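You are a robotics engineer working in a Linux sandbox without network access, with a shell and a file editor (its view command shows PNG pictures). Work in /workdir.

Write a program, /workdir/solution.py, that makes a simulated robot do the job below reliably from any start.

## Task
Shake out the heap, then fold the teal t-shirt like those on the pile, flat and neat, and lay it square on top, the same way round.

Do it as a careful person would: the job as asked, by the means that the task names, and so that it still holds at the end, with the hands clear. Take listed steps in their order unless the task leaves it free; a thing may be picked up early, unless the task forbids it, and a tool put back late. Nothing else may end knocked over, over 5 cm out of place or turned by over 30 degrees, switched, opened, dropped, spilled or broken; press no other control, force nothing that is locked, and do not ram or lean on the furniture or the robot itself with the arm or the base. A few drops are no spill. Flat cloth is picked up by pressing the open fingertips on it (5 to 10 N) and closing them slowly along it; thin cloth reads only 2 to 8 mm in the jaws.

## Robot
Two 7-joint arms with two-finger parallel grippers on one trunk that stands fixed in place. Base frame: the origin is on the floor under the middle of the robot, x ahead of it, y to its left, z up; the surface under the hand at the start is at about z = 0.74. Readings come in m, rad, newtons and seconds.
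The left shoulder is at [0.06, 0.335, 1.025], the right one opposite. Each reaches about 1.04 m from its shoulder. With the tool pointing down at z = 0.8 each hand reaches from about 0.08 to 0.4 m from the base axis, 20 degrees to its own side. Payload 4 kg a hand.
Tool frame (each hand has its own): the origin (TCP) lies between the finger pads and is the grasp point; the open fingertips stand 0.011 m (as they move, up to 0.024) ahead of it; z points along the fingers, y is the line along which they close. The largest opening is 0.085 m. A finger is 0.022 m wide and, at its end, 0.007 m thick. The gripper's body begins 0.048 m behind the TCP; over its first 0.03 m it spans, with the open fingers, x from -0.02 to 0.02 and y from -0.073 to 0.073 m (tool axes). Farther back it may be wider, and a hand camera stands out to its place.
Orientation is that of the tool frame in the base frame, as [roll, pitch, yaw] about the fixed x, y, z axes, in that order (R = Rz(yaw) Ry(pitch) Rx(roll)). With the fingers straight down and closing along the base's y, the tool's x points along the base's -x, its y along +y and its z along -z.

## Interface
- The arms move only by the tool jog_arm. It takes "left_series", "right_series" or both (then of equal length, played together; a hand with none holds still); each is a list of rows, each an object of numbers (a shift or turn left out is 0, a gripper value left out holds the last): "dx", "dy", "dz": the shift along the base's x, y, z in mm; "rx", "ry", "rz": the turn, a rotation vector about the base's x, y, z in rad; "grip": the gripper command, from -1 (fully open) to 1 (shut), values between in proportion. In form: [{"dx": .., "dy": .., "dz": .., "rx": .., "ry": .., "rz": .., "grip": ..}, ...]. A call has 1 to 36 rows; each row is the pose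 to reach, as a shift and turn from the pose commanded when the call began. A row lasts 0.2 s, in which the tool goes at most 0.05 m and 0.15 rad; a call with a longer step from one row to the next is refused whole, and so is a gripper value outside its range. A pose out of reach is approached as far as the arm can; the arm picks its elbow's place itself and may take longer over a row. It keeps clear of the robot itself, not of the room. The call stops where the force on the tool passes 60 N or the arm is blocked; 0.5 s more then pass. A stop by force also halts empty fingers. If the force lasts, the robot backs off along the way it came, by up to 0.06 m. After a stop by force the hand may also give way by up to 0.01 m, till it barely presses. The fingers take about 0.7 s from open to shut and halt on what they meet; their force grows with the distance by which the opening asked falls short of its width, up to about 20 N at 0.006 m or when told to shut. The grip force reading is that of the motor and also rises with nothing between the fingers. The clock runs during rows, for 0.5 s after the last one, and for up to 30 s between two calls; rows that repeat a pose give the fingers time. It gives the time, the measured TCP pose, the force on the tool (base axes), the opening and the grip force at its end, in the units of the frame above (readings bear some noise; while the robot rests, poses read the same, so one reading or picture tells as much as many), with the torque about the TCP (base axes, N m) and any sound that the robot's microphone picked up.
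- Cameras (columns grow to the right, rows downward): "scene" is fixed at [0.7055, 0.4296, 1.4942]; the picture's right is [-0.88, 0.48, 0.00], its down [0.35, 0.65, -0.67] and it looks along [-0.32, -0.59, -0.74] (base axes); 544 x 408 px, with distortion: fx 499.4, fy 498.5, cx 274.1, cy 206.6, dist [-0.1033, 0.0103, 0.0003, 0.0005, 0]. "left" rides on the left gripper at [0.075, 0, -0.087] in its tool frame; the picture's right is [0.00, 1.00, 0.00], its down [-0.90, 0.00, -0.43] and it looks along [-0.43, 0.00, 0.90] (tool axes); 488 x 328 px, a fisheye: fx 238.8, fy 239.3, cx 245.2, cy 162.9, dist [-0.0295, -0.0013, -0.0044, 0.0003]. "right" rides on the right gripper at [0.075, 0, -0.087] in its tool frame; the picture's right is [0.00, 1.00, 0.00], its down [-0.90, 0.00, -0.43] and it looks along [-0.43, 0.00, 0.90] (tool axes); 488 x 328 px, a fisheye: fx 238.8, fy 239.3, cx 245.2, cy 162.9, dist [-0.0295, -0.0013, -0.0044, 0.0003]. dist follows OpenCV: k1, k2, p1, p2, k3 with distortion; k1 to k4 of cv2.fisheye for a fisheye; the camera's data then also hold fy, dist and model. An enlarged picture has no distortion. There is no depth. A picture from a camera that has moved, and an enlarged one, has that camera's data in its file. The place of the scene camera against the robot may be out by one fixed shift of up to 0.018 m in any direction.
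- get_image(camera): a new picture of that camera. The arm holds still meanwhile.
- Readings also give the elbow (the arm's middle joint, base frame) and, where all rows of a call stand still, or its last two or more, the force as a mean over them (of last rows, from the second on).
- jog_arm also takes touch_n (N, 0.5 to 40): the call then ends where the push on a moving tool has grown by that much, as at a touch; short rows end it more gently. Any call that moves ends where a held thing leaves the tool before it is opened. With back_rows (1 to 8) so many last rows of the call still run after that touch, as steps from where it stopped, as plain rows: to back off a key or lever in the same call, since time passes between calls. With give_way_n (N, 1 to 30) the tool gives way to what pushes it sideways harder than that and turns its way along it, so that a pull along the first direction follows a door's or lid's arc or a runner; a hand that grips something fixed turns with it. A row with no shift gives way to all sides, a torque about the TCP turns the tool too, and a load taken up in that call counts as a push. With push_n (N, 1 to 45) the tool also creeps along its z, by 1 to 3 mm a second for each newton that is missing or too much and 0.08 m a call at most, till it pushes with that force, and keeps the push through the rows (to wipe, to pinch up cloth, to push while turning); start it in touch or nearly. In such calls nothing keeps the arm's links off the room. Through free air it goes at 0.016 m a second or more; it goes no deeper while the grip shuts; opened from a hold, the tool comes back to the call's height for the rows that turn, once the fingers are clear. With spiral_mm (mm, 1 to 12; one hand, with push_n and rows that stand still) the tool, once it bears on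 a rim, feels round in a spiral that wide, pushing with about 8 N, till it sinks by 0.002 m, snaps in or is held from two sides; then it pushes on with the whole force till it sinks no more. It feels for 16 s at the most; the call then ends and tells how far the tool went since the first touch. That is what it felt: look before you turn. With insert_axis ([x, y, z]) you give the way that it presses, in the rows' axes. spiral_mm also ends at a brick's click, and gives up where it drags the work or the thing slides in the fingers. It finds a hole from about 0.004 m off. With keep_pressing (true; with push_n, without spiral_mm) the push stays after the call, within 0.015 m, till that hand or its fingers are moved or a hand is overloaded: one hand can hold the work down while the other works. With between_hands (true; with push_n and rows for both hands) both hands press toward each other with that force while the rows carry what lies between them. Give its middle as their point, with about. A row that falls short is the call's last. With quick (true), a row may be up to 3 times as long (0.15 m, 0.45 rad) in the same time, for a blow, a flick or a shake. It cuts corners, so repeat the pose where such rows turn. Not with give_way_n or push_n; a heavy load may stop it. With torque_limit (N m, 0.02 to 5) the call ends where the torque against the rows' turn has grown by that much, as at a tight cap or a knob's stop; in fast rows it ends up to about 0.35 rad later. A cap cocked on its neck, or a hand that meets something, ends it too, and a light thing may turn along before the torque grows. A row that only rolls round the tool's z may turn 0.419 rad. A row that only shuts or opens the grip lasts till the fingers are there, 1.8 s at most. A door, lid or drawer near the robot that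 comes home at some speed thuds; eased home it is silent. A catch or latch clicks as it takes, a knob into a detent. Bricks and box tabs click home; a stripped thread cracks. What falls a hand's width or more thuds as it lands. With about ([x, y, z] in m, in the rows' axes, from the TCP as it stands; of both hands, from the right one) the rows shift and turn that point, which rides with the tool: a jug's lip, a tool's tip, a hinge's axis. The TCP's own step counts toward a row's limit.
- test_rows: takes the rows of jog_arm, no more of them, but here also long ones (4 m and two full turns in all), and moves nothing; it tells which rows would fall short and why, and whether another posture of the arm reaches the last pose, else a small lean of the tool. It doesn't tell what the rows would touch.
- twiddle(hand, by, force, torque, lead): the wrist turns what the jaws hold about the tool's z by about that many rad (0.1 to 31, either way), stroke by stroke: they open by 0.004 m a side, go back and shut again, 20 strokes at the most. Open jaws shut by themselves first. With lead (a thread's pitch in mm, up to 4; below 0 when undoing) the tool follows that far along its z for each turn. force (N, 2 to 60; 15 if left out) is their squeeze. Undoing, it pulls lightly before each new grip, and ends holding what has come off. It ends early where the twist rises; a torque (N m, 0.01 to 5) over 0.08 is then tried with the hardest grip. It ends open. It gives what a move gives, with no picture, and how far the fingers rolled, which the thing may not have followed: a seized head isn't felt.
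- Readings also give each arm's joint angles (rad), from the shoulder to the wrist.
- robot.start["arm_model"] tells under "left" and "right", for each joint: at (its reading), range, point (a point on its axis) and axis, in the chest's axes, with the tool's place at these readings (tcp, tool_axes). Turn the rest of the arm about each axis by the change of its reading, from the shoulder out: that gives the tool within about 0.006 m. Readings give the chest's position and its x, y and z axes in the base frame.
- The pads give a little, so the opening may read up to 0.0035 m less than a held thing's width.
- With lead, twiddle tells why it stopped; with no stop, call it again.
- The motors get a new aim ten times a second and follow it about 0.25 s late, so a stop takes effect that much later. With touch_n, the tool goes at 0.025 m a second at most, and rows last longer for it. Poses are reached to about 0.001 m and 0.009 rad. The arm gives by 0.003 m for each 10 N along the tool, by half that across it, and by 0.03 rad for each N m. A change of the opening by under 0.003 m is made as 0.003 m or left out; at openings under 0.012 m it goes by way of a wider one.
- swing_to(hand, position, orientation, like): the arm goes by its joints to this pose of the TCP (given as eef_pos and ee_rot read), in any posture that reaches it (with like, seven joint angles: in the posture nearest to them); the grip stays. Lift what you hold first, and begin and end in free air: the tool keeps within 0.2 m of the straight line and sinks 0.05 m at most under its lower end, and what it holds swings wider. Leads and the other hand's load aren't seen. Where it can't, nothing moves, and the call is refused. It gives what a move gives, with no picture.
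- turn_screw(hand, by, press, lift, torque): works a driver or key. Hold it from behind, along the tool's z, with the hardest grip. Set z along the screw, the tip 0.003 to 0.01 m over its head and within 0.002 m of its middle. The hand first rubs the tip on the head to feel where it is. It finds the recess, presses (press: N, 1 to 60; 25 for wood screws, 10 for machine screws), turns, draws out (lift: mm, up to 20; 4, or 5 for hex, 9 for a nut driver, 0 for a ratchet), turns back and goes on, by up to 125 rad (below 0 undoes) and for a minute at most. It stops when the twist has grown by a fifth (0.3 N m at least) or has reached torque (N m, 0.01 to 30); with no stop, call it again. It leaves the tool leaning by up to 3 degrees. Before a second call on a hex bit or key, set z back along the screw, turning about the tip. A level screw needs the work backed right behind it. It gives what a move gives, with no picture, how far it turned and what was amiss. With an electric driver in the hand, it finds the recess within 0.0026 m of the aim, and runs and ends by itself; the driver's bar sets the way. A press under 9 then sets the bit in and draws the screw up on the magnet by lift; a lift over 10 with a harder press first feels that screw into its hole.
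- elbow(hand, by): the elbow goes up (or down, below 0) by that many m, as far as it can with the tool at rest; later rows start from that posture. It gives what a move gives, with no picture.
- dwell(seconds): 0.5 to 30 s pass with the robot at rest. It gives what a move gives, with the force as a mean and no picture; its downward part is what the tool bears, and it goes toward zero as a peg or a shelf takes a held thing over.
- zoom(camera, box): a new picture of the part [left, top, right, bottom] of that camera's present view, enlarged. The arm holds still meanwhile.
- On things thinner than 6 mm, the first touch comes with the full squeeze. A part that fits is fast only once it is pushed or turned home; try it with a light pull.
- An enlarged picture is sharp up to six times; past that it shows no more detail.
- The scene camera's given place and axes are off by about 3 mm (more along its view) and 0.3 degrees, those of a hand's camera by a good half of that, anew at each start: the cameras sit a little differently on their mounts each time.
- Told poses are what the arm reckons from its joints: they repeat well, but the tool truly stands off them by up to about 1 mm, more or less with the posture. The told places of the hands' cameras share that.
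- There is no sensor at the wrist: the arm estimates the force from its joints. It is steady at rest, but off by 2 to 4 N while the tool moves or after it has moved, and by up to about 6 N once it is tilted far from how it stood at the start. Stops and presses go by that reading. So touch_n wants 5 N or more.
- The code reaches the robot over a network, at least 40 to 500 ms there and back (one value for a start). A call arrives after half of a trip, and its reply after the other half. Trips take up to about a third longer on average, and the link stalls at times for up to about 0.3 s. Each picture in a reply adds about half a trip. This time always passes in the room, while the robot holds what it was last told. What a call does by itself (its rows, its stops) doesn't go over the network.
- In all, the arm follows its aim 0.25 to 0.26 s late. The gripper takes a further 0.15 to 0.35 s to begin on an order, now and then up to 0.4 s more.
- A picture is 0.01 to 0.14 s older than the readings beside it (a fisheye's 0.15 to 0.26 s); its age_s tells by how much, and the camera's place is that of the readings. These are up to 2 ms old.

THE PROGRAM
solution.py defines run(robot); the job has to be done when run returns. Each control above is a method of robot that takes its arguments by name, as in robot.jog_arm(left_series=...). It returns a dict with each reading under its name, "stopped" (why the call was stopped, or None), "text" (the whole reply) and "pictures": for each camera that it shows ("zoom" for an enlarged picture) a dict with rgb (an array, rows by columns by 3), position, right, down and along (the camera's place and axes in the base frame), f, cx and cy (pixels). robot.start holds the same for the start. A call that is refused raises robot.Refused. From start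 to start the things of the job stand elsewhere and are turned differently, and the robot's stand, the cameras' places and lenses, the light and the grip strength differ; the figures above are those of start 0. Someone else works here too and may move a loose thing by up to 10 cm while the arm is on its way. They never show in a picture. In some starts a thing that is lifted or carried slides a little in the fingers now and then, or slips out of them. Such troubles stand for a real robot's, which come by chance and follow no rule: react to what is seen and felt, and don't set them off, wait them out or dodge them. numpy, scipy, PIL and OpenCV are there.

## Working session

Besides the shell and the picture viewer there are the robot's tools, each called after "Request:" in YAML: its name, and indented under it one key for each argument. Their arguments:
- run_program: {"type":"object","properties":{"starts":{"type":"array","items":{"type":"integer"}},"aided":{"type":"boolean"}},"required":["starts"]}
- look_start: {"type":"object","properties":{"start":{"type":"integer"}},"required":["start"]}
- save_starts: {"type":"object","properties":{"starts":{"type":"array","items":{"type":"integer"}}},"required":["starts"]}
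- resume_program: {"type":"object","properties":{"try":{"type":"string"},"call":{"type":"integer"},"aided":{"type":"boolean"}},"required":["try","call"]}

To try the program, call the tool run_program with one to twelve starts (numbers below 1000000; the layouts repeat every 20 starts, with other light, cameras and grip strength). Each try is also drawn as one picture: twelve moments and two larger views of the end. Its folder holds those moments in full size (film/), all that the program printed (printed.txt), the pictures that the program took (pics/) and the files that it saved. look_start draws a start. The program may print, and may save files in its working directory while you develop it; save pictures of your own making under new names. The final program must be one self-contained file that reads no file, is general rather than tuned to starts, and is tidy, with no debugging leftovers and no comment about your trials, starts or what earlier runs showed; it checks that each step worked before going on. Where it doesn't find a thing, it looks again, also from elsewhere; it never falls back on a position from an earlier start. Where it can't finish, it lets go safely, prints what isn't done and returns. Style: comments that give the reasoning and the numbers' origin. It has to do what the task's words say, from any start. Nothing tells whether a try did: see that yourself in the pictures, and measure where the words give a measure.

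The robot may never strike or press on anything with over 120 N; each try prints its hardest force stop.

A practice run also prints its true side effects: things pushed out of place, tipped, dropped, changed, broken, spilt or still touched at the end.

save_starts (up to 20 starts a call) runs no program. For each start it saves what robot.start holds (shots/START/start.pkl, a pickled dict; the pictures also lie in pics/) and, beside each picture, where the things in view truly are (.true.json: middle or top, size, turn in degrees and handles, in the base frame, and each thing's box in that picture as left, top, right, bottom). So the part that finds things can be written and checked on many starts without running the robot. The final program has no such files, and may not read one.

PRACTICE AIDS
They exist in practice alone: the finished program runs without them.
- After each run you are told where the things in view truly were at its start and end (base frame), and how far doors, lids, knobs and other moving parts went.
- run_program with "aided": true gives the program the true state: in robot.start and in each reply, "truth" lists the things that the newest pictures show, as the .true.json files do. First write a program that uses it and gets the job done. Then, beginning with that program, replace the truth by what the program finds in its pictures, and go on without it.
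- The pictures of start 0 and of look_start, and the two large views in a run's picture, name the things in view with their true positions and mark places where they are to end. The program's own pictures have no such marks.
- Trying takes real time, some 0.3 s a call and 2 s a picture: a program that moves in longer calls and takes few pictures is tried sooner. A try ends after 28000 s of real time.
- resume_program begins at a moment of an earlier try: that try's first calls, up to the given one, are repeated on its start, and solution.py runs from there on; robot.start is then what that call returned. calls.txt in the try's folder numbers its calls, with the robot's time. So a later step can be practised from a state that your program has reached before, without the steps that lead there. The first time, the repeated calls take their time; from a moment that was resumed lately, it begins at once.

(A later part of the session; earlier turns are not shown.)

Request:
run_program:
  starts: [0,1,2,18,7,8,10,12]
  aided: true

```text
start 0: the program ran to its end; ended at 118 s after 41 calls; force stops 0; side effects: none; picture: runs/007_start0/film.png
truly, at the start (base frame, m): teal t-shirt middle [0.494, -0.145, 0.793], its own corners (two of the hem, then the upper outer ends) [[0.574, -0.175, 0.742], [0.546, -0.16, 0.742], [0.591, -0.064, 0.751], [0.571, -0.097, 0.748]], the middle of its top edge [0.465, -0.153, 0.836], 11% lying open
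truly, at the end (base frame, m): teal t-shirt middle [0.407, -0.062, 0.748], its own corners (two of the hem, then the upper outer ends) [[0.787, -0.16, 0.742], [0.624, 0.194, 0.731], [0.239, 0.196, 0.741], [0.388, -0.381, 0.759]], the middle of its top edge [0.32, -0.148, 0.746], 71% lying open
35 rad)']
18 lift(11) t=60/597  l[772,257,1358,-20,58] w45.6 F[1,-1,1] r[804,-553,1305,3,73] w44.8 F[-5,0,1]
     ['right hand SHORT: row 1 (row 1: joint 1 at its end (1 is at the shoulder); short by 0.048 m and 0.0 rad)']
19 stretch(33) t=60/599  l[772,261,1359,-20,59] w45.6 F[2,-1,1] r[804,-553,1305,3,73] w44.8 F[-5,-1,1]
     ['right hand SHORT: row 1 (row 1: joint 1 at its end (1 is at the shoulder); short by 0.005 m and 0.0 rad)']
span 0.817
20 lay(31) t=62/602  l[706,302,1415,-20,65] w45.6 F[3,1,3] r[746,-519,1363,9,72] w44.8 F[-4,-2,0]
     ['right hand SHORT: row 1 (row 1: joint 1 at its end (1 is at the shoulder); short by 0.036 m and 0.035 rad)']
21 view(9) t=63/604  l[707,303,1463,-20,67] w45.6 F[3,-2,0] r[746,-519,1364,9,72] w44.8 F[-4,-2,1]
     ['right hand SHORT: row 1 (row 1: joint 1 at its end (1 is at the shoulder); short by 0.048 m and 0.017 rad)']
22 left TRUE [[829,-692,742],[726,-372,741],[797,-111,741],[820,-702,753],[824,-350,742]] 0.27 0.811
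SHOULDERS
24 pinch(21) t=67/611  l[761,-244,903,-54,55] w45.6 F[1,1,0] r[829,-512,899,-5,26] w44.8 F[0,-1,0]
     ['right hand SHORT: row 9 (row 9: joint 1 at its end (1 is at the shoulder); short by 0.013 m and 0.017 rad)']
25 lift(11) t=68/612  l[760,-244,951,-54,54] w45.6 F[1,-2,-2] r[828,-511,905,-5,26] w44.8 F[-1,-1,0]
     ['right hand SHORT: row 1 (row 1: joint 1 at its end (1 is at the shoulder); short by 0.044 m and 0.0 rad)']
26 stretch(33) t=70/614  l[758,-235,953,-54,54] w45.6 F[3,-2,1] r[829,-514,904,-5,26] w44.8 F[-2,-2,0]
     ['right hand SHORT: row 2 (row 2: joint 1 at its end (1 is at the shoulder); short by 0.007 m and 0.0 rad)']
span 0.292
27 lay(32) t=80/623  l[265,80,751,-20,-15] w45.6 F[2,0,0] r[265,-200,751,20,-15] w44.8 F[-1,-1,1]
28 view(8) t=82/626  l[360,140,1349,0,27] w85.1 F[3,-1,1] r[360,-180,1350,0,27] w84.8 F[-2,-1,-1]
SHOULDERS
31 pinch(20) t=97/756  l[802,-171,752,-19,38] w8.1 F[2,0,4] r[839,-518,747,-4,18] w5.9 F[-1,-2,4]
32 lift(12) t=100/797  l[719,91,1437,-20,69] w7.6 F[2,-1,1] r[719,-210,1437,20,69] w4.8 F[-4,-1,-1]
33 stretch(33) t=106/845 row 23 (right hand): touch as was as l[717,184,1438,-20,70] w7.3 F[2,-4,2] r[719,-303,1437,21,69] w4.8 F[-3,3,-1]
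span 0.488
34 lay(28) t=115/938  l[267,173,751,-20,-15] w45.1 F[3,0,0] r[266,-293,751,20,-15] w44.8 F[-1,-2,-1]
35 view(8) t=118/951  l[360,140,1349,0,27] w85.1 F[2,1,2] r[360,-181,1350,0,27] w84.8 F[-2,-2,0]
36 left TRUE [[787,-160,742],[624,194,731],[239,196,741],[388,-381,759],[320,-148,746]] 0.71 0.784

start 1: the program crashed; ended at 99 s after 36 calls; force stops 0; side effects: none; picture: runs/007_start1/film.png
truly, at the start (base frame, m): teal t-shirt middle [0.506, -0.135, 0.793], its own corners (two of the hem, then the upper outer ends) [[0.426, -0.105, 0.742], [0.454, -0.119, 0.742], [0.409, -0.216, 0.751], [0.429, -0.183, 0.748]], the middle of its top edge [0.535, -0.127, 0.836], 11% lying open
truly, at the end (base frame, m): teal t-shirt middle [0.776, 0.032, 0.739], its own corners (two of the hem, then the upper outer ends) [[0.851, -0.343, 0.744], [0.705, -0.11, 0.742], [0.786, 0.212, 0.575], [0.773, 0.032, 0.741]], the middle of its top edge [0.792, 0.19, 0.645], 20% lying open
 r[653,-449,1438,18,67] w45.5 F[1,3,-2]
     ['right hand SHORT: row 1 (row 1: joint 1 at its end (1 is at the shoulder); short by 0.049 m and 0.052 rad)']
25 left TRUE [[851,-343,744],[705,-110,742],[786,212,575],[773,32,741],[792,190,645]] 0.2 0.799
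SHOULDERS
27 pinch(21) t=89/830  l[806,107,865,-6,20] w45.2 F[-2,2,-1] r[745,48,871,35,23] w45.5 F[1,-3,0]
     ['left hand SHORT: row 10 (row 10: the arm would meet the other arm; short by 0.037 m and 0.052 rad)', 'right hand SHORT: row 10 (row 10: the arm would meet the other arm; short by 0.054 m and 0.052 rad)']
28 lift(10) t=90/832  l[805,107,911,-6,21] w45.2 F[-3,4,-5] r[746,47,892,35,24] w45.5 F[4,-5,4]
     ['right hand SHORT: row 1 (row 1: the arm would meet the other arm; short by 0.033 m and 0.0 rad)']
29 stretch(34) t=91/834 row 3 (left hand): touch as was aske l[807,106,912,-7,22] w45.2 F[-1,1,0] r[745,46,893,35,24] w45.5 F[0,0,2]
span 0.089
30 lay(32) t=98/846  l[351,-3,833,-21,10] w44.7 F[-6,40,1] r[357,-112,834,20,10] w44.5 F[7,-42,-3]
     ['left hand SHORT: row 26 (row 26: the arm would meet the other arm; short by 0.022 m and 0.087 rad)', 'right hand SHORT: row 26 (row 26: the arm would meet the other arm; short by 0.022 m and 0.087 rad)']
31 view(8) t=99/847 row 1 (left hand): the arm was block l[350,-5,834,-22,10] w45.2 F[0,1,1] r[356,-110,834,21,10] w45.5 F[1,1,-1]
     ['left hand SHORT: row 1 (row 1: the arm would meet the other arm; short by 0.041 m and 0.052 rad)', 'right hand SHORT: row 1 (row 1: the arm would meet the other arm; short by 0.041 m and 0.052 rad)', 'the left forearm leant on something, up to 8 N', 'stops so far: 1']
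Traceback (most recent call last):
  File "solution.py", line 282, in run
    if j.unfold():
       ~~~~~~~~^^
  File "solution.py", line 258, in unfold
    m=s.look(g.up(.1)); c=outline(m); T=s.truth(); n=len(c)
  File "solution.py", line 226, in look
    cv2.polylines(im,[to_px(outline(m)).round().astype(np.int32)],True,(255,0,0)); s.im=im; s.mark([])
                            ~~~~~~~^^^
  File "solution.py", line 179, in outline
    c=to_xy(max(cv2.findContours(m.astype(np.uint8),cv2.RETR_EXTERNAL,cv2.CHAIN_APPROX_NONE)[0],key=len)[:,0])
                                 ^^^^^^^^
AttributeError: 'NoneType' object has no attribute 'astype'

start 2: the program crashed; ended at 86 s after 33 calls; force stops 0; side effects: none; picture: runs/007_start2/film.png
truly, at the start (base frame, m): teal t-shirt middle [0.498, -0.122, 0.78], its own corners (two of the hem, then the upper outer ends) [[0.372, -0.118, 0.742], [0.519, -0.111, 0.741], [0.4, -0.244, 0.741], [0.42, -0.058, 0.741]], the middle of its top edge [0.633, -0.152, 0.743], 13% lying open
truly, at the end (base frame, m): teal t-shirt middle [0.733, -0.278, 0.76], its own corners (two of the hem, then the upper outer ends) [[0.775, -0.363, 0.741], [0.83, -0.664, 0.751], [0.81, -0.24, 0.741], [0.707, -0.189, 0.803]], the middle of its top edge [0.705, -0.045, 0.742], 29% lying open; folded t-shirt middle [0.436, -0.557, 0.769], turned -90.0 degrees; folded t-shirt middle [0.451, -0.555, 0.749], turned -92.0 degrees
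4 F[3,0,3]
     ['right hand SHORT: row 1 (row 1: joint 1 at its end (1 is at the shoulder); short by 0.005 m and 0.0 rad)']
span 0.789
20 lay(31) t=66/664  l[640,329,1471,-20,70] w44.8 F[4,-2,0] r[701,-471,1414,16,71] w44.4 F[2,0,1]
     ['right hand SHORT: row 2 (row 2: joint 1 at its end (1 is at the shoulder); short by 0.084 m and 0.07 rad)']
21 view(8) t=67/666  l[640,328,1520,-20,71] w44.8 F[4,-1,0] r[701,-470,1418,16,71] w44.4 F[0,-1,0]
     ['right hand SHORT: row 1 (row 1: joint 1 at its end (1 is at the shoulder); short by 0.046 m and 0.035 rad)']
22 left TRUE [[775,-363,741],[830,-664,751],[810,-240,741],[707,-189,803],[705,-45,742]] 0.29 0.811
GENERIC
24 pinch(22) t=72/674  l[796,-175,901,-49,50] w44.8 F[3,-1,-1] r[795,-630,904,-45,30] w44.4 F[1,1,2]
     ['right hand SHORT: row 10 (row 10: joint 1 at its end (1 is at the shoulder); short by 0.018 m and 0.035 rad)']
25 lift(11) t=73/677  l[794,-176,948,-49,50] w44.8 F[3,0,1] r[795,-629,910,-45,31] w44.4 F[1,2,2]
     ['right hand SHORT: row 1 (row 1: joint 1 at its end (1 is at the shoulder); short by 0.044 m and 0.0 rad)']
26 stretch(33) t=75/679  l[794,-171,950,-49,50] w44.8 F[3,-1,-1] r[796,-630,910,-45,31] w44.4 F[0,2,1]
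     ['right hand SHORT: row 1 (row 1: joint 1 at its end (1 is at the shoulder); short by 0.003 m and 0.0 rad)']
span 0.461
27 lay(33) t=85/692  l[265,165,752,-20,-15] w44.8 F[1,0,2] r[265,-285,751,20,-15] w45.6 F[1,0,0]
28 view(8) t=86/693  l[265,164,839,-20,-15] w44.8 F[0,-2,-1] r[264,-284,851,20,-15] w45.6 F[1,-1,0]
     ['left hand SHORT: row 2 (row 2: the arm would meet the other arm; short by 0.013 m and 0.0 rad)']
Traceback (most recent call last):
  File "solution.py", line 282, in run
    if j.unfold():
       ~~~~~~~~^^
  File "solution.py", line 258, in unfold
    m=s.look(g.up(.1)); c=outline(m); T=s.truth(); n=len(c)
  File "solution.py", line 226, in look
    cv2.polylines(im,[to_px(outline(m)).round().astype(np.int32)],True,(255,0,0)); s.im=im; s.mark([])
                            ~~~~~~~^^^
  File "solution.py", line 179, in outline
    c=to_xy(max(cv2.findContours(m.astype(np.uint8),cv2.RETR_EXTERNAL,cv2.CHAIN_APPROX_NONE)[0],key=len)[:,0])
                                 ^^^^^^^^
AttributeError: 'NoneType' object has no attribute 'astype'

start 18: the program ran to its end; ended at 143 s after 38 calls; force stops 0; side effects: none; picture: runs/007_start18/film.png
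truly, at the start (base frame, m): teal t-shirt middle [0.502, -0.158, 0.781], its own corners (two of the hem, then the upper outer ends) [[0.628, -0.161, 0.742], [0.481, -0.169, 0.741], [0.6, -0.036, 0.741], [0.581, -0.221, 0.741]], the middle of its top edge [0.367, -0.128, 0.743], 13% lying open
truly, at the end (base frame, m): teal t-shirt middle [0.41, -0.094, 0.749], its own corners (two of the hem, then the upper outer ends) [[0.438, 0.202, 0.628], [0.45, 0.15, 0.754], [0.391, -0.293, 0.785], [0.69, -0.198, 0.741]], the middle of its top edge [0.356, -0.353, 0.742], 47% lying open
 F[4,-1,-5]
9 stretch(33) t=38/466 row 27 (right hand): touch as was as l[719,264,1438,-20,69] w4.0 F[2,-2,-3] r[721,-423,1440,20,70] w4.8 F[1,2,-4]
span 0.688
10 lay(29) t=48/595  l[265,151,751,-20,-15] w44.9 F[-2,-1,0] r[264,-311,751,20,-15] w45.5 F[-1,0,2]
11 view(9) t=51/618  l[360,140,1350,0,28] w84.7 F[1,-1,0] r[360,-180,1350,0,27] w85.1 F[1,0,-1]
12 left TRUE [[229,178,742],[520,-34,742],[275,-287,797],[711,8,741],[503,-306,742]] 0.51 0.801
SHOULDERS
14 pinch(19) t=63/721  l[617,-180,745,-35,10] w4.4 F[0,-1,3] r[337,-337,744,19,0] w4.4 F[3,-1,2]
15 lift(12) t=66/756  l[720,90,1437,-20,70] w4.0 F[3,-3,-3] r[721,-211,1438,20,70] w4.4 F[3,1,-6]
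16 stretch(33) t=68/769 row 5 (left hand): touch as was aske l[719,101,1438,-20,70] w4.0 F[3,-4,-2] r[719,-220,1439,21,70] w4.4 F[3,4,-6]
span 0.321
17 lay(28) t=76/841  l[266,97,751,-20,-15] w45.1 F[-2,0,3] r[266,-218,751,19,-15] w44.9 F[-1,0,0]
18 view(8) t=79/857  l[360,140,1350,0,27] w85.1 F[2,-1,0] r[360,-181,1350,0,27] w84.7 F[1,0,-2]
19 left TRUE [[843,149,742],[816,-214,742],[343,-307,741],[419,161,750],[308,-61,746]] 0.73 0.774
GENERIC
21 pinch(19) t=91/950  l[836,146,747,20,21] w4.0 F[1,-1,2] r[269,-244,746,7,-9] w4.4 F[0,1,10]
22 lift(12) t=95/988  l[720,165,1438,-20,70] w4.0 F[2,1,-3] r[720,-285,1437,20,70] w4.0 F[3,-1,-5]
23 stretch(33) t=102/1045 row 32 (right hand): touch as was as l[721,311,1437,-20,70] w4.0 F[0,-3,-3] r[719,-431,1438,20,70] w4.0 F[3,3,-5]
span 0.742
24 lay(29) t=112/1143  l[265,171,754,-20,-15] w44.9 F[-4,0,1] r[265,-291,751,20,-15] w44.9 F[1,2,2]
25 view(8) t=115/1171  l[359,140,1350,0,28] w84.7 F[2,-1,1] r[361,-180,1350,0,27] w84.7 F[0,0,-3]
26 left TRUE [[263,218,621],[615,61,746],[377,-365,763],[615,-50,741],[374,-337,759]] 0.46 0.798
27 right TRUE [[263,217,621],[615,61,746],[377,-365,763],[615,-50,741],[374,-337,759]] 0.46 0.798
GENERIC
28 pinch(18) t=123/1223  l[428,180,743,-106,0] w4.0 F[0,0,6] r[254,-325,745,-12,-15] w7.9 F[0,0,4]
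29 lift(12) t=126/1255  l[720,165,1438,-20,70] w4.0 F[2,-1,-4] r[721,-286,1439,20,70] w7.7 F[3,0,-6]
30 stretch(33) t=131/1296 row 22 (right hand): touch as was as l[718,253,1438,-21,70] w4.0 F[1,-5,-3] r[720,-374,1440,21,71] w7.9 F[3,3,-4]
span 0.627
31 lay(29) t=140/1363  l[266,173,751,-20,-15] w45.1 F[-1,0,2] r[264,-293,751,19,-15] w44.9 F[1,-1,1]
32 view(8) t=142/1374  l[360,141,1350,0,27] w85.1 F[2,0,0] r[361,-180,1350,0,27] w84.7 F[1,0,-2]
33 left TRUE [[438,202,628],[450,150,754],[391,-293,785],[690,-198,741],[356,-353,742]] 0.47 0.802

start 7: the program crashed; ended at 88 s after 33 calls; force stops 0; side effects: none; picture: runs/007_start7/film.png
truly, at the start (base frame, m): teal t-shirt middle [0.506, -0.135, 0.793], its own corners (two of the hem, then the upper outer ends) [[0.426, -0.105, 0.742], [0.454, -0.119, 0.742], [0.409, -0.216, 0.751], [0.429, -0.183, 0.748]], the middle of its top edge [0.535, -0.127, 0.836], 11% lying open
truly, at the end (base frame, m): teal t-shirt middle [0.743, -0.159, 0.756], its own corners (two of the hem, then the upper outer ends) [[0.673, -0.535, 0.742], [0.744, -0.212, 0.742], [0.878, 0.061, 0.757], [0.751, -0.387, 0.751]], the middle of its top edge [0.708, -0.07, 0.75], 27% lying open
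7
20 lay(32) t=74/780  l[760,273,1440,-20,70] w44.9 F[-1,-5,0] r[754,-393,1441,20,70] w45.1 F[1,0,0]
     ['right hand SHORT: row 7 (row 7: joint 1 at its end (1 is at the shoulder); short by 0.006 m and 0.0 rad)']
21 view(8) t=75/781  l[761,273,1488,-20,74] w44.9 F[0,-5,-1] r[754,-392,1448,20,71] w45.1 F[1,-1,-2]
     ['right hand SHORT: row 1 (row 1: joint 1 at its end (1 is at the shoulder); short by 0.041 m and 0.087 rad)']
22 left TRUE [[673,-535,742],[744,-212,742],[878,61,757],[751,-387,751],[708,-70,750]] 0.27 0.794
GENERIC
24 pinch(21) t=78/787  l[764,182,1360,-26,67] w44.9 F[0,-4,0] r[756,-383,1385,24,65] w45.1 F[0,-1,0]
     ['right hand SHORT: row 2 (row 2: joint 1 at its end (1 is at the shoulder); short by 0.058 m and 0.122 rad)']
25 lift(11) t=80/790  l[765,181,1409,-26,67] w44.9 F[0,-5,0] r[756,-383,1391,24,66] w45.1 F[1,0,-1]
     ['right hand SHORT: row 1 (row 1: joint 1 at its end (1 is at the shoulder); short by 0.042 m and 0.07 rad)']
26 stretch(33) t=80/791  l[764,186,1409,-26,67] w44.9 F[-1,-3,0] r[755,-383,1391,24,66] w45.1 F[0,0,-1]
     ['right hand SHORT: row 1 (row 1: joint 1 at its end (1 is at the shoulder); short by 0.005 m and 0.0 rad)']
span 0.569
27 lay(29) t=86/798  l[920,219,1421,-20,85] w44.9 F[-2,-5,2] r[910,-339,1421,20,84] w45.1 F[1,-1,-1]
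     ['right hand SHORT: row 7 (row 7: joint 1 at its end (1 is at the shoulder); short by 0.01 m and 0.017 rad)']
28 view(9) t=87/800  l[920,219,1520,-20,100] w44.9 F[-1,-7,0] r[910,-338,1501,20,98] w45.1 F[1,2,-2]
     ['right hand SHORT: row 2 (row 2: joint 1 at its end (1 is at the shoulder); short by 0.019 m and 0.052 rad)']
Traceback (most recent call last):
  File "solution.py", line 282, in run
    if j.unfold():
       ~~~~~~~~^^
  File "solution.py", line 258, in unfold
    m=s.look(g.up(.1)); c=outline(m); T=s.truth(); n=len(c)
  File "solution.py", line 226, in look
    cv2.polylines(im,[to_px(outline(m)).round().astype(np.int32)],True,(255,0,0)); s.im=im; s.mark([])
                            ~~~~~~~^^^
  File "solution.py", line 179, in outline
    c=to_xy(max(cv2.findContours(m.astype(np.uint8),cv2.RETR_EXTERNAL,cv2.CHAIN_APPROX_NONE)[0],key=len)[:,0])
                                 ^^^^^^^^
AttributeError: 'NoneType' object has no attribute 'astype'

start 8: the program crashed; ended at 6 s after 3 calls; force stops 0; side effects: none; picture: runs/007_start8/film.png
truly, at the start (base frame, m): teal t-shirt middle [0.494, -0.145, 0.793], its own corners (two of the hem, then the upper outer ends) [[0.574, -0.175, 0.742], [0.546, -0.161, 0.742], [0.591, -0.064, 0.751], [0.571, -0.097, 0.748]], the middle of its top edge [0.465, -0.153, 0.836], 11% lying open
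truly, at the end (base frame, m): teal t-shirt middle [0.494, -0.145, 0.793], its own corners (two of the hem, then the upper outer ends) [[0.574, -0.175, 0.742], [0.546, -0.161, 0.742], [0.591, -0.064, 0.751], [0.571, -0.097, 0.748]], the middle of its top edge [0.465, -0.153, 0.836], 11% lying open
1 view(12) t=4/4  l[360,140,1350,0,28] w85.1 F[0,2,-1] r[360,-180,1350,0,27] w85.1 F[-2,-1,-1]
Traceback (most recent call last):
  File "solution.py", line 282, in run
    if j.unfold():
       ~~~~~~~~^^
  File "solution.py", line 256, in unfold
    g=s.g; m=s.look(hull=True,first=True); s.open_up(m); s.lay(); shoulders=0
             ~~~~~~^^^^^^^^^^^^^^^^^^^^^^
  File "solution.py", line 222, in look
    if first: s.pile=Pile(*min(find_prints(ortho(s.cams[1],TZ+.04)),key=lambda p:p[0][1]))
                           ~~~^^^^^^^^^^^^^^^^^^^^^^^^^^^^^^^^^^^^^^^^^^^^^^^^^^^^^^^^^^^
ValueError: min() iterable argument is empty

start 10: the program ran to its end; ended at 151 s after 38 calls; force stops 0; side effects: none; picture: runs/007_start10/film.png
truly, at the start (base frame, m): teal t-shirt middle [0.498, -0.122, 0.78], its own corners (two of the hem, then the upper outer ends) [[0.372, -0.118, 0.742], [0.519, -0.111, 0.741], [0.4, -0.244, 0.741], [0.42, -0.058, 0.741]], the middle of its top edge [0.633, -0.152, 0.743], 13% lying open
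truly, at the end (base frame, m): teal t-shirt middle [0.361, -0.112, 0.753], its own corners (two of the hem, then the upper outer ends) [[0.219, 0.225, 0.649], [0.551, -0.018, 0.744], [0.271, -0.291, 0.747], [0.575, -0.071, 0.741]], the middle of its top edge [0.34, -0.352, 0.763], 36% lying open
-2]
8 lift(11) t=32/343  l[718,134,1435,-19,70] w3.3 F[1,-1,1] r[721,-293,1440,20,70] w4.8 F[0,0,-1]
9 stretch(33) t=36/395 row 17 (left hand): touch as was ask l[716,202,1435,-20,70] w3.6 F[0,-5,1] r[720,-361,1441,21,70] w4.8 F[0,3,-2]
span 0.563
10 lay(28) t=45/494  l[266,154,751,-20,-16] w45.3 F[0,1,1] r[265,-314,750,20,-15] w44.7 F[0,0,0]
11 view(9) t=49/515  l[360,140,1350,0,28] w85.2 F[0,0,1] r[360,-180,1351,0,27] w84.9 F[-1,-1,-1]
12 left TRUE [[794,106,742],[682,-348,742],[257,-333,746],[347,127,768],[380,-8,746]] 0.69 0.787
GENERIC
14 pinch(19) t=61/600  l[784,94,744,21,14] w4.5 F[0,0,3] r[263,-318,746,24,-13] w7.5 F[-2,2,11]
15 lift(12) t=64/638  l[720,164,1439,-20,70] w4.5 F[1,0,1] r[720,-288,1437,20,69] w6.9 F[-1,0,-3]
16 stretch(33) t=72/706 row 33 (left hand): touch as was ask l[720,315,1441,-20,70] w3.9 F[1,-6,0] r[720,-436,1437,20,70] w7.2 F[-2,5,-2]
span 0.751
17 lay(30) t=80/803  l[265,173,750,-20,-15] w44.7 F[-1,1,0] r[266,-294,751,20,-15] w45.6 F[0,-2,1]
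18 view(8) t=84/826  l[360,139,1350,0,27] w84.9 F[-1,0,0] r[360,-179,1349,0,27] w85.2 F[-1,0,-2]
19 left TRUE [[244,237,649],[537,-40,757],[303,-308,775],[675,4,741],[453,-304,742]] 0.44 0.812
SHOULDERS
21 pinch(19) t=101/990  l[577,-190,746,-35,6] w3.3 F[-2,0,5] r[293,-318,748,24,-8] w4.5 F[1,-3,15]
22 lift(12) t=104/1028  l[721,91,1437,-20,70] w3.3 F[-1,-3,0] r[720,-209,1436,20,70] w3.9 F[0,1,-4]
23 stretch(33) t=106/1042 row 6 (left hand): touch as was aske l[720,103,1436,-20,70] w3.3 F[-2,-4,1] r[718,-219,1436,21,70] w3.9 F[0,4,-2]
span 0.322
24 lay(28) t=115/1132  l[266,98,752,-20,-15] w44.4 F[1,-1,0] r[267,-218,751,20,-15] w44.7 F[-1,-1,-1]
25 view(8) t=119/1153  l[360,140,1350,0,28] w85.2 F[-2,0,0] r[360,-180,1349,0,27] w84.9 F[-1,-2,0]
26 left TRUE [[848,186,752],[747,-235,746],[269,-191,762],[430,94,761],[272,-71,766]] 0.68 0.795
GENERIC
28 pinch(19) t=128/1216  l[843,172,747,21,21] w4.5 F[-1,-1,2] r[280,-217,747,40,-4] w8.7 F[0,-2,16]
29 lift(12) t=131/1248  l[719,166,1439,-20,70] w4.5 F[-1,-1,1] r[721,-285,1435,20,69] w7.2 F[-1,0,-2]
30 stretch(33) t=139/1300 row 33 (left hand): touch as was ask l[720,313,1440,-20,70] w4.8 F[-2,-4,1] r[721,-434,1433,21,70] w8.1 F[-2,3,-2]
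span 0.748
31 lay(29) t=148/1380  l[264,173,752,-20,-15] w45.3 F[-2,0,0] r[265,-292,752,20,-15] w44.7 F[0,0,-1]
32 view(8) t=151/1400  l[360,141,1349,0,27] w85.2 F[-2,1,0] r[360,-180,1349,0,27] w84.9 F[0,-1,-1]
33 left TRUE [[219,226,649],[551,-18,744],[271,-291,747],[575,-71,741],[340,-352,763]] 0.36 0.807

start 12: the program ran to its end; ended at 143 s after 41 calls; force stops 0; side effects: none; picture: runs/007_start12/film.png
truly, at the start (base frame, m): teal t-shirt middle [0.494, -0.145, 0.793], its own corners (two of the hem, then the upper outer ends) [[0.574, -0.175, 0.742], [0.546, -0.161, 0.742], [0.591, -0.064, 0.751], [0.571, -0.097, 0.748]], the middle of its top edge [0.465, -0.153, 0.836], 11% lying open
truly, at the end (base frame, m): teal t-shirt middle [0.368, -0.021, 0.749], its own corners (two of the hem, then the upper outer ends) [[0.331, -0.292, 0.765], [0.528, -0.118, 0.744], [0.403, 0.215, 0.732], [0.617, -0.099, 0.742]], the middle of its top edge [0.433, 0.203, 0.712], 43% lying open
1.509
GENERIC
17 pinch(21) t=70/736  l[854,147,1296,-25,76] w45.1 F[-2,-4,2] r[709,-522,1330,10,65] w45.1 F[0,-1,0]
     ['right hand SHORT: row 3 (row 3: joint 1 at its end (1 is at the shoulder); short by 0.085 m and 0.105 rad)']
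18 lift(11) t=72/746  l[856,148,1342,-25,76] w45.1 F[-1,-2,0] r[708,-521,1339,9,65] w45.1 F[-2,-1,-2]
     ['right hand SHORT: row 1 (row 1: joint 1 at its end (1 is at the shoulder); short by 0.04 m and 0.0 rad)']
19 stretch(33) t=73/750  l[857,152,1343,-25,76] w45.1 F[-1,-3,1] r[708,-521,1340,9,65] w45.1 F[-1,0,0]
     ['right hand SHORT: row 1 (row 1: joint 1 at its end (1 is at the shoulder); short by 0.005 m and 0.0 rad)']
span 0.690
20 lay(31) t=77/755  l[760,279,1440,-20,70] w45.1 F[-1,-2,0] r[735,-398,1446,20,70] w45.1 F[0,-2,0]
     ['right hand SHORT: row 6 (row 6: joint 1 at its end (1 is at the shoulder); short by 0.025 m and 0.0 rad)']
21 view(8) t=79/757  l[761,280,1490,-20,74] w45.1 F[-2,-2,0] r[735,-398,1450,20,71] w45.1 F[0,-2,-2]
     ['right hand SHORT: row 1 (row 1: joint 1 at its end (1 is at the shoulder); short by 0.044 m and 0.087 rad)']
22 left TRUE [[678,-599,753],[629,-337,741],[818,141,744],[705,-309,741],[750,14,742]] 0.25 0.802
GENERIC
24 pinch(22) t=84/766  l[718,-371,898,-61,78] w45.1 F[0,-2,0] r[693,-547,934,-83,12] w45.1 F[1,1,-1]
     ['right hand SHORT: row 10 (row 10: joint 1 at its end (1 is at the shoulder); short by 0.05 m and 0.192 rad)']
25 lift(13) t=88/770  l[720,32,1441,-20,69] w45.1 F[-1,-4,1] r[719,-149,1439,20,69] w45.1 F[2,0,-1]
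26 stretch(33) t=95/778  l[720,190,1442,-20,70] w45.1 F[-1,-4,0] r[719,-310,1439,20,70] w45.1 F[1,-1,0]
span 0.500
27 lay(28) t=104/787  l[265,170,751,-20,-15] w45.1 F[0,0,-1] r[265,-290,751,20,-15] w45.1 F[1,-1,-1]
28 view(8) t=107/791  l[359,141,1349,0,27] w85.2 F[-1,-2,0] r[359,-179,1350,0,27] w85.2 F[-1,-1,-3]
GENERIC
31 pinch(20) t=122/876  l[728,57,746,-20,4] w4.3 F[-2,0,6] r[691,-542,745,-91,0] w4.0 F[0,-2,3]
32 lift(14) t=126/917  l[718,165,1436,-20,70] w4.0 F[-1,-3,0] r[719,-285,1437,20,70] w4.0 F[1,-1,-2]
33 stretch(33) t=131/958 row 22 (right hand): touch as was as l[717,258,1436,-20,70] w3.2 F[-1,-7,-1] r[720,-377,1438,20,70] w4.3 F[0,3,-1]
span 0.635
34 lay(29) t=140/1040  l[266,173,752,-20,-15] w45.1 F[0,0,0] r[265,-293,750,20,-15] w45.1 F[0,-2,0]
35 view(9) t=143/1059  l[360,140,1349,0,27] w85.2 F[-1,-2,0] r[361,-180,1349,0,27] w85.2 F[-1,0,-2]
36 left TRUE [[331,-292,765],[528,-118,744],[403,215,732],[617,-99,742],[433,203,712]] 0.43 0.799
```

```bash
cd /workdir && for n in 0 1 2 7 12; do echo == $n; head -32 runs/007_start$n/printed.txt | cut -c1-210 | head -22; done
```

```text
== 0
1 view(12) t=4/5  l[360,139,1350,0,28] w85.1 F[1,1,0] r[360,-180,1350,0,27] w85.1 F[-2,0,-1]
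4 pinch(18) t=12/58  l[360,140,1350,0,28] w85.1 F[1,1,0] r[582,-228,743,-38,0] w6.7 F[-2,-1,5]
5 streak(32) t=22/193  l[360,140,1350,0,28] w85.1 F[0,-1,2] r[330,-240,928,19,10] w6.4 F[-1,-3,0]
6 left TRUE [[341,-200,846],[554,-84,757],[658,-65,743],[375,-162,741],[512,-212,742]] 0.22 0.96
streak 0.39
7 pinch(19) t=28/248  l[666,-81,745,21,10] w3.9 F[2,0,1] r[330,-240,928,19,10] w6.4 F[-1,-3,0]
8 streak(31) t=35/338  l[300,80,929,-47,10] w3.9 F[0,0,1] r[360,-180,1349,0,27] w85.1 F[-1,-2,0]
9 right TRUE [[745,-117,742],[495,-47,749],[301,81,928],[754,-116,745],[486,118,742]] 0.27 0.945
streak 0.52
10 pinch(19) t=42/418  l[300,80,929,-47,10] w3.9 F[0,0,1] r[755,-126,745,-4,5] w4.8 F[0,-1,4]
11 lift(11) t=46/457  l[721,146,1440,-20,70] w3.9 F[3,-1,1] r[719,-305,1438,20,70] w4.5 F[-4,-1,0]
12 stretch(33) t=51/511  l[721,261,1440,-20,70] w3.9 F[2,-1,2] r[719,-414,1436,20,70] w4.8 F[-3,1,0]
     ['right hand SHORT: row 24 (row 24: joint 1 at its end (1 is at the shoulder); short by 0.006 m and 0.0 rad)']
span 0.675
13 lay(29) t=55/543  l[760,251,1440,-20,70] w3.9 F[2,-1,1] r[709,-411,1453,20,70] w4.8 F[-4,1,-1]
     ['right hand SHORT: row 4 (row 4: joint 1 at its end (1 is at the shoulder); short by 0.053 m and 0.0 rad)']
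14 view(8) t=56/550  l[761,252,1489,-20,74] w3.9 F[2,-3,0] r[709,-410,1458,20,70] w4.8 F[-3,1,-1]
     ['right hand SHORT: row 1 (row 1: joint 1 at its end (1 is at the shoulder); short by 0.044 m and 0.07 rad)']
15 left TRUE [[717,-397,1448],[732,-117,1093],[761,253,1490],[707,-410,1455],[757,-70,1320]] 0.14 1.509
16 right TRUE [[717,-397,1448],[730,-118,1093],[761,252,1490],[707,-410,1455],[762,-71,1320]] 0.14 1.51
GENERIC
17 pinch(22) t=58/589  l[772,257,1309,-20,56] w45.6 F[2,0,1] r[804,-554,1302,3,73] w44.8 F[-5,-1,1]
== 1
1 view(12) t=4/4  l[360,141,1349,0,28] w85.3 F[2,0,-2] r[360,-179,1350,0,27] w85.3 F[1,-1,0]
4 pinch(18) t=11/61  l[360,140,1349,0,28] w85.3 F[-1,0,-3] r[427,-49,743,-45,0] w7.3 F[0,0,5]
5 streak(33) t=22/210  l[360,140,1350,0,27] w85.3 F[0,0,-2] r[329,-242,929,19,10] w6.5 F[0,0,-1]
6 left TRUE [[319,-228,876],[468,-171,741],[579,-90,741],[400,-226,741],[604,-158,761]] 0.18 0.968
streak 0.35
7 pinch(19) t=28/290  l[625,-87,750,36,0] w4.4 F[1,2,11] r[329,-242,929,19,10] w6.5 F[0,0,0]
8 streak(32) t=36/395  l[298,80,922,-46,10] w3.6 F[0,1,0] r[360,-181,1349,0,27] w85.3 F[0,0,-1]
9 right TRUE [[594,-121,742],[528,-95,759],[332,54,789],[549,-90,767],[280,44,753]] 0.21 0.936
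streak 0.39
10 pinch(18) t=42/460  l[298,81,922,-46,10] w3.6 F[0,0,-2] r[613,-110,744,-33,0] w7.5 F[1,-4,5]
11 streak(32) t=50/547  l[360,140,1350,0,28] w85.3 F[0,0,-2] r[329,-240,929,19,10] w7.3 F[2,-1,-1]
12 left TRUE [[323,-241,922],[384,-226,742],[736,-26,748],[619,-33,768],[716,-101,755]] 0.24 0.951
streak 0.52
13 pinch(19) t=57/612  l[749,27,746,20,13] w5.2 F[-3,0,4] r[329,-240,929,19,10] w7.3 F[0,-1,-2]
14 lift(11) t=60/647  l[719,146,1438,-20,70] w5.2 F[0,1,-1] r[721,-305,1440,20,70] w7.3 F[2,3,-4]
15 stretch(33) t=65/702  l[719,256,1437,-20,70] w5.2 F[-1,-2,-1] r[721,-411,1440,20,70] w7.5 F[0,5,-2]
     ['right hand SHORT: row 23 (row 23: joint 1 at its end (1 is at the shoulder); short by 0.004 m and 0.0 rad)']
span 0.667
16 lay(29) t=69/743  l[758,249,1442,-20,70] w5.2 F[0,0,-2] r[716,-408,1449,20,70] w7.5 F[2,5,-1]
     ['right hand SHORT: row 4 (row 4: joint 1 at its end (1 is at the shoulder); short by 0.047 m and 0.0 rad)']
17 view(8) t=70/753  l[761,248,1488,-20,74] w5.2 F[0,0,-2] r[715,-408,1455,20,71] w7.5 F[2,4,-1]
     ['right hand SHORT: row 1 (row 1: joint 1 at its end (1 is at the shoulder); short by 0.044 m and 0.087 rad)']
== 2
1 view(12) t=4/3  l[361,140,1350,0,28] w85.2 F[3,0,0] r[360,-180,1350,0,27] w85.2 F[-1,0,1]
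4 pinch(18) t=10/43  l[360,140,1350,0,27] w85.2 F[2,0,1] r[416,-227,742,3,0] w4.4 F[1,-1,4]
5 streak(33) t=21/197  l[360,141,1349,0,28] w85.2 F[1,0,1] r[329,-239,929,19,10] w4.0 F[1,-1,1]
6 left TRUE [[623,-116,742],[626,-128,747],[316,-246,925],[642,-45,741],[529,-184,762]] 0.18 0.963
streak 0.38
7 pinch(19) t=28/286  l[668,-111,748,8,13] w3.2 F[0,-1,8] r[329,-239,929,19,10] w4.0 F[-1,0,0]
8 streak(31) t=36/389  l[300,82,926,-47,10] w2.8 F[0,-2,1] r[360,-181,1350,0,27] w85.2 F[1,0,-1]
9 right TRUE [[667,-94,756],[756,-115,741],[467,-84,762],[405,103,797],[312,31,790]] 0.27 0.93
streak 0.50
10 pinch(19) t=47/499  l[300,82,926,-47,10] w2.8 F[0,-1,0] r[748,-100,746,-22,6] w3.2 F[0,-1,5]
11 lift(11) t=50/536  l[720,145,1440,-20,70] w2.8 F[5,-2,-1] r[719,-305,1436,20,69] w3.2 F[-1,0,2]
12 stretch(33) t=56/584  l[720,265,1440,-20,70] w2.8 F[4,-5,0] r[720,-419,1435,20,70] w3.2 F[0,4,0]
     ['right hand SHORT: row 25 (row 25: joint 1 at its end (1 is at the shoulder); short by 0.006 m and 0.0 rad)']
span 0.684
13 lay(29) t=58/606  l[760,257,1411,-20,70] w2.8 F[3,-3,0] r[751,-416,1413,20,70] w3.2 F[0,1,2]
     ['right hand SHORT: row 2 (row 2: joint 1 at its end (1 is at the shoulder); short by 0.009 m and 0.0 rad)']
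14 view(8) t=58/612  l[760,255,1458,-20,72] w2.8 F[5,-3,-1] r[750,-416,1416,20,70] w3.2 F[2,2,1]
     ['right hand SHORT: row 1 (row 1: joint 1 at its end (1 is at the shoulder); short by 0.045 m and 0.07 rad)']
15 left TRUE [[711,-151,1053],[767,-415,1417],[766,-48,1055],[814,112,1364],[723,175,1313]] 0.15 1.478
16 right TRUE [[724,-149,1052],[767,-415,1417],[777,-48,1056],[815,111,1368],[727,177,1313]] 0.15 1.479
GENERIC
17 pinch(22) t=61/649  l[764,263,1285,-23,53] w44.8 F[5,1,0] r[813,-521,1310,8,72] w44.4 F[1,0,2]
== 7
1 view(12) t=4/3  l[360,139,1350,0,27] w85.1 F[1,-1,-2] r[360,-180,1350,0,27] w85.1 F[0,-1,0]
4 pinch(18) t=10/47  l[360,140,1350,0,27] w85.1 F[1,-1,1] r[426,-49,743,-43,0] w6.4 F[2,0,4]
5 streak(33) t=20/201  l[359,141,1350,0,28] w85.1 F[0,-1,1] r[329,-240,928,19,10] w5.3 F[0,-1,-2]
6 left TRUE [[321,-231,851],[421,-119,741],[617,-50,741],[374,-245,741],[594,-184,742]] 0.18 0.965
streak 0.35
7 pinch(18) t=31/346  l[606,-55,747,44,0] w6.4 F[3,-1,8] r[328,-240,929,19,10] w5.3 F[1,0,0]
8 streak(33) t=39/461  l[299,81,925,-46,10] w4.8 F[2,-2,1] r[360,-180,1350,0,27] w85.1 F[0,0,1]
9 right TRUE [[699,-147,742],[604,-85,781],[313,68,918],[598,-43,762],[324,-39,757]] 0.24 0.94
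streak 0.46
10 pinch(18) t=50/565  l[299,81,925,-46,10] w4.8 F[1,-4,0] r[685,-136,743,-8,0] w3.5 F[0,-4,3]
11 lift(11) t=53/604  l[720,144,1441,-21,70] w4.8 F[0,-2,-1] r[720,-305,1438,20,70] w3.5 F[1,0,-1]
12 stretch(33) t=59/661  l[721,261,1441,-20,70] w4.8 F[-1,-5,1] r[720,-414,1437,20,70] w3.5 F[-2,0,-2]
     ['right hand SHORT: row 24 (row 24: joint 1 at its end (1 is at the shoulder); short by 0.007 m and 0.0 rad)']
span 0.675
13 lay(29) t=63/710  l[760,251,1440,-20,70] w4.8 F[-1,-5,-1] r[707,-411,1453,20,70] w3.5 F[1,0,-2]
     ['right hand SHORT: row 4 (row 4: joint 1 at its end (1 is at the shoulder); short by 0.054 m and 0.0 rad)']
14 view(8) t=64/720  l[760,252,1488,-20,74] w4.8 F[0,-6,-1] r[707,-410,1458,20,70] w3.5 F[1,2,0]
     ['right hand SHORT: row 1 (row 1: joint 1 at its end (1 is at the shoulder); short by 0.044 m and 0.07 rad)']
15 left TRUE [[711,-409,1474],[716,-148,1134],[776,243,1502],[749,-293,1339],[675,35,1376]] 0.18 1.514
16 right TRUE [[711,-409,1474],[714,-147,1134],[776,243,1502],[747,-292,1340],[675,37,1372]] 0.19 1.514
GENERIC
17 pinch(22) t=68/771  l[877,-56,1131,-35,77] w44.9 F[-1,-4,0] r[686,-703,1141,-23,54] w45.1 F[0,0,0]
== 12
1 view(12) t=4/4  l[361,140,1351,0,28] w85.2 F[-1,-2,0] r[360,-179,1350,0,27] w85.2 F[0,-1,-2]
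4 pinch(18) t=16/130  l[360,140,1351,0,28] w85.2 F[-1,-2,0] r[580,-233,744,-42,0] w6.7 F[0,-2,5]
5 streak(33) t=27/274  l[359,140,1349,0,27] w85.2 F[-2,-2,0] r[330,-239,928,20,10] w6.0 F[1,-2,-2]
6 left TRUE [[355,-240,844],[520,-86,750],[668,-75,747],[430,-165,775],[535,-183,741]] 0.17 0.961
streak 0.38
7 pinch(19) t=34/348  l[657,-84,746,23,9] w4.0 F[-1,-1,3] r[330,-239,928,20,10] w6.0 F[2,0,-1]
8 streak(32) t=42/451  l[299,80,928,-47,10] w4.0 F[-1,-1,0] r[359,-180,1350,0,27] w85.2 F[1,-2,-2]
9 right TRUE [[773,-87,746],[617,-52,771],[309,69,938],[629,-154,759],[433,-47,785]] 0.25 0.944
streak 0.51
10 pinch(19) t=53/553  l[299,81,928,-47,9] w4.0 F[-1,0,0] r[758,-98,744,-7,7] w3.6 F[0,1,3]
11 lift(11) t=57/594  l[720,145,1440,-20,70] w4.0 F[-1,-3,1] r[720,-304,1439,20,70] w3.6 F[0,-1,-2]
12 stretch(33) t=62/641  l[721,257,1441,-20,70] w4.0 F[-2,-5,1] r[719,-414,1439,20,70] w4.0 F[0,1,-3]
     ['right hand SHORT: row 23 (row 23: joint 1 at its end (1 is at the shoulder); short by 0.003 m and 0.0 rad)']
span 0.670
13 lay(29) t=66/681  l[759,249,1440,-20,70] w4.0 F[-1,-4,0] r[712,-407,1452,20,70] w3.6 F[-2,-1,-3]
     ['right hand SHORT: row 4 (row 4: joint 1 at its end (1 is at the shoulder); short by 0.05 m and 0.0 rad)']
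14 view(8) t=67/689  l[760,249,1489,-20,74] w4.0 F[-1,-3,-2] r[711,-407,1456,20,70] w3.6 F[0,1,-3]
     ['right hand SHORT: row 1 (row 1: joint 1 at its end (1 is at the shoulder); short by 0.044 m and 0.07 rad)']
15 left TRUE [[721,-401,1469],[655,-233,1319],[757,250,1508],[701,-167,969],[729,153,1168]] 0.16 1.508
16 right TRUE [[721,-401,1469],[657,-234,1315],[757,250,1509],[694,-168,969],[726,152,1169]] 0.16 1.509
GENERIC
17 pinch(21) t=70/736  l[854,147,1296,-25,76] w45.1 F[-2,-4,2] r[709,-522,1330,10,65] w45.1 F[0,-1,0]
```

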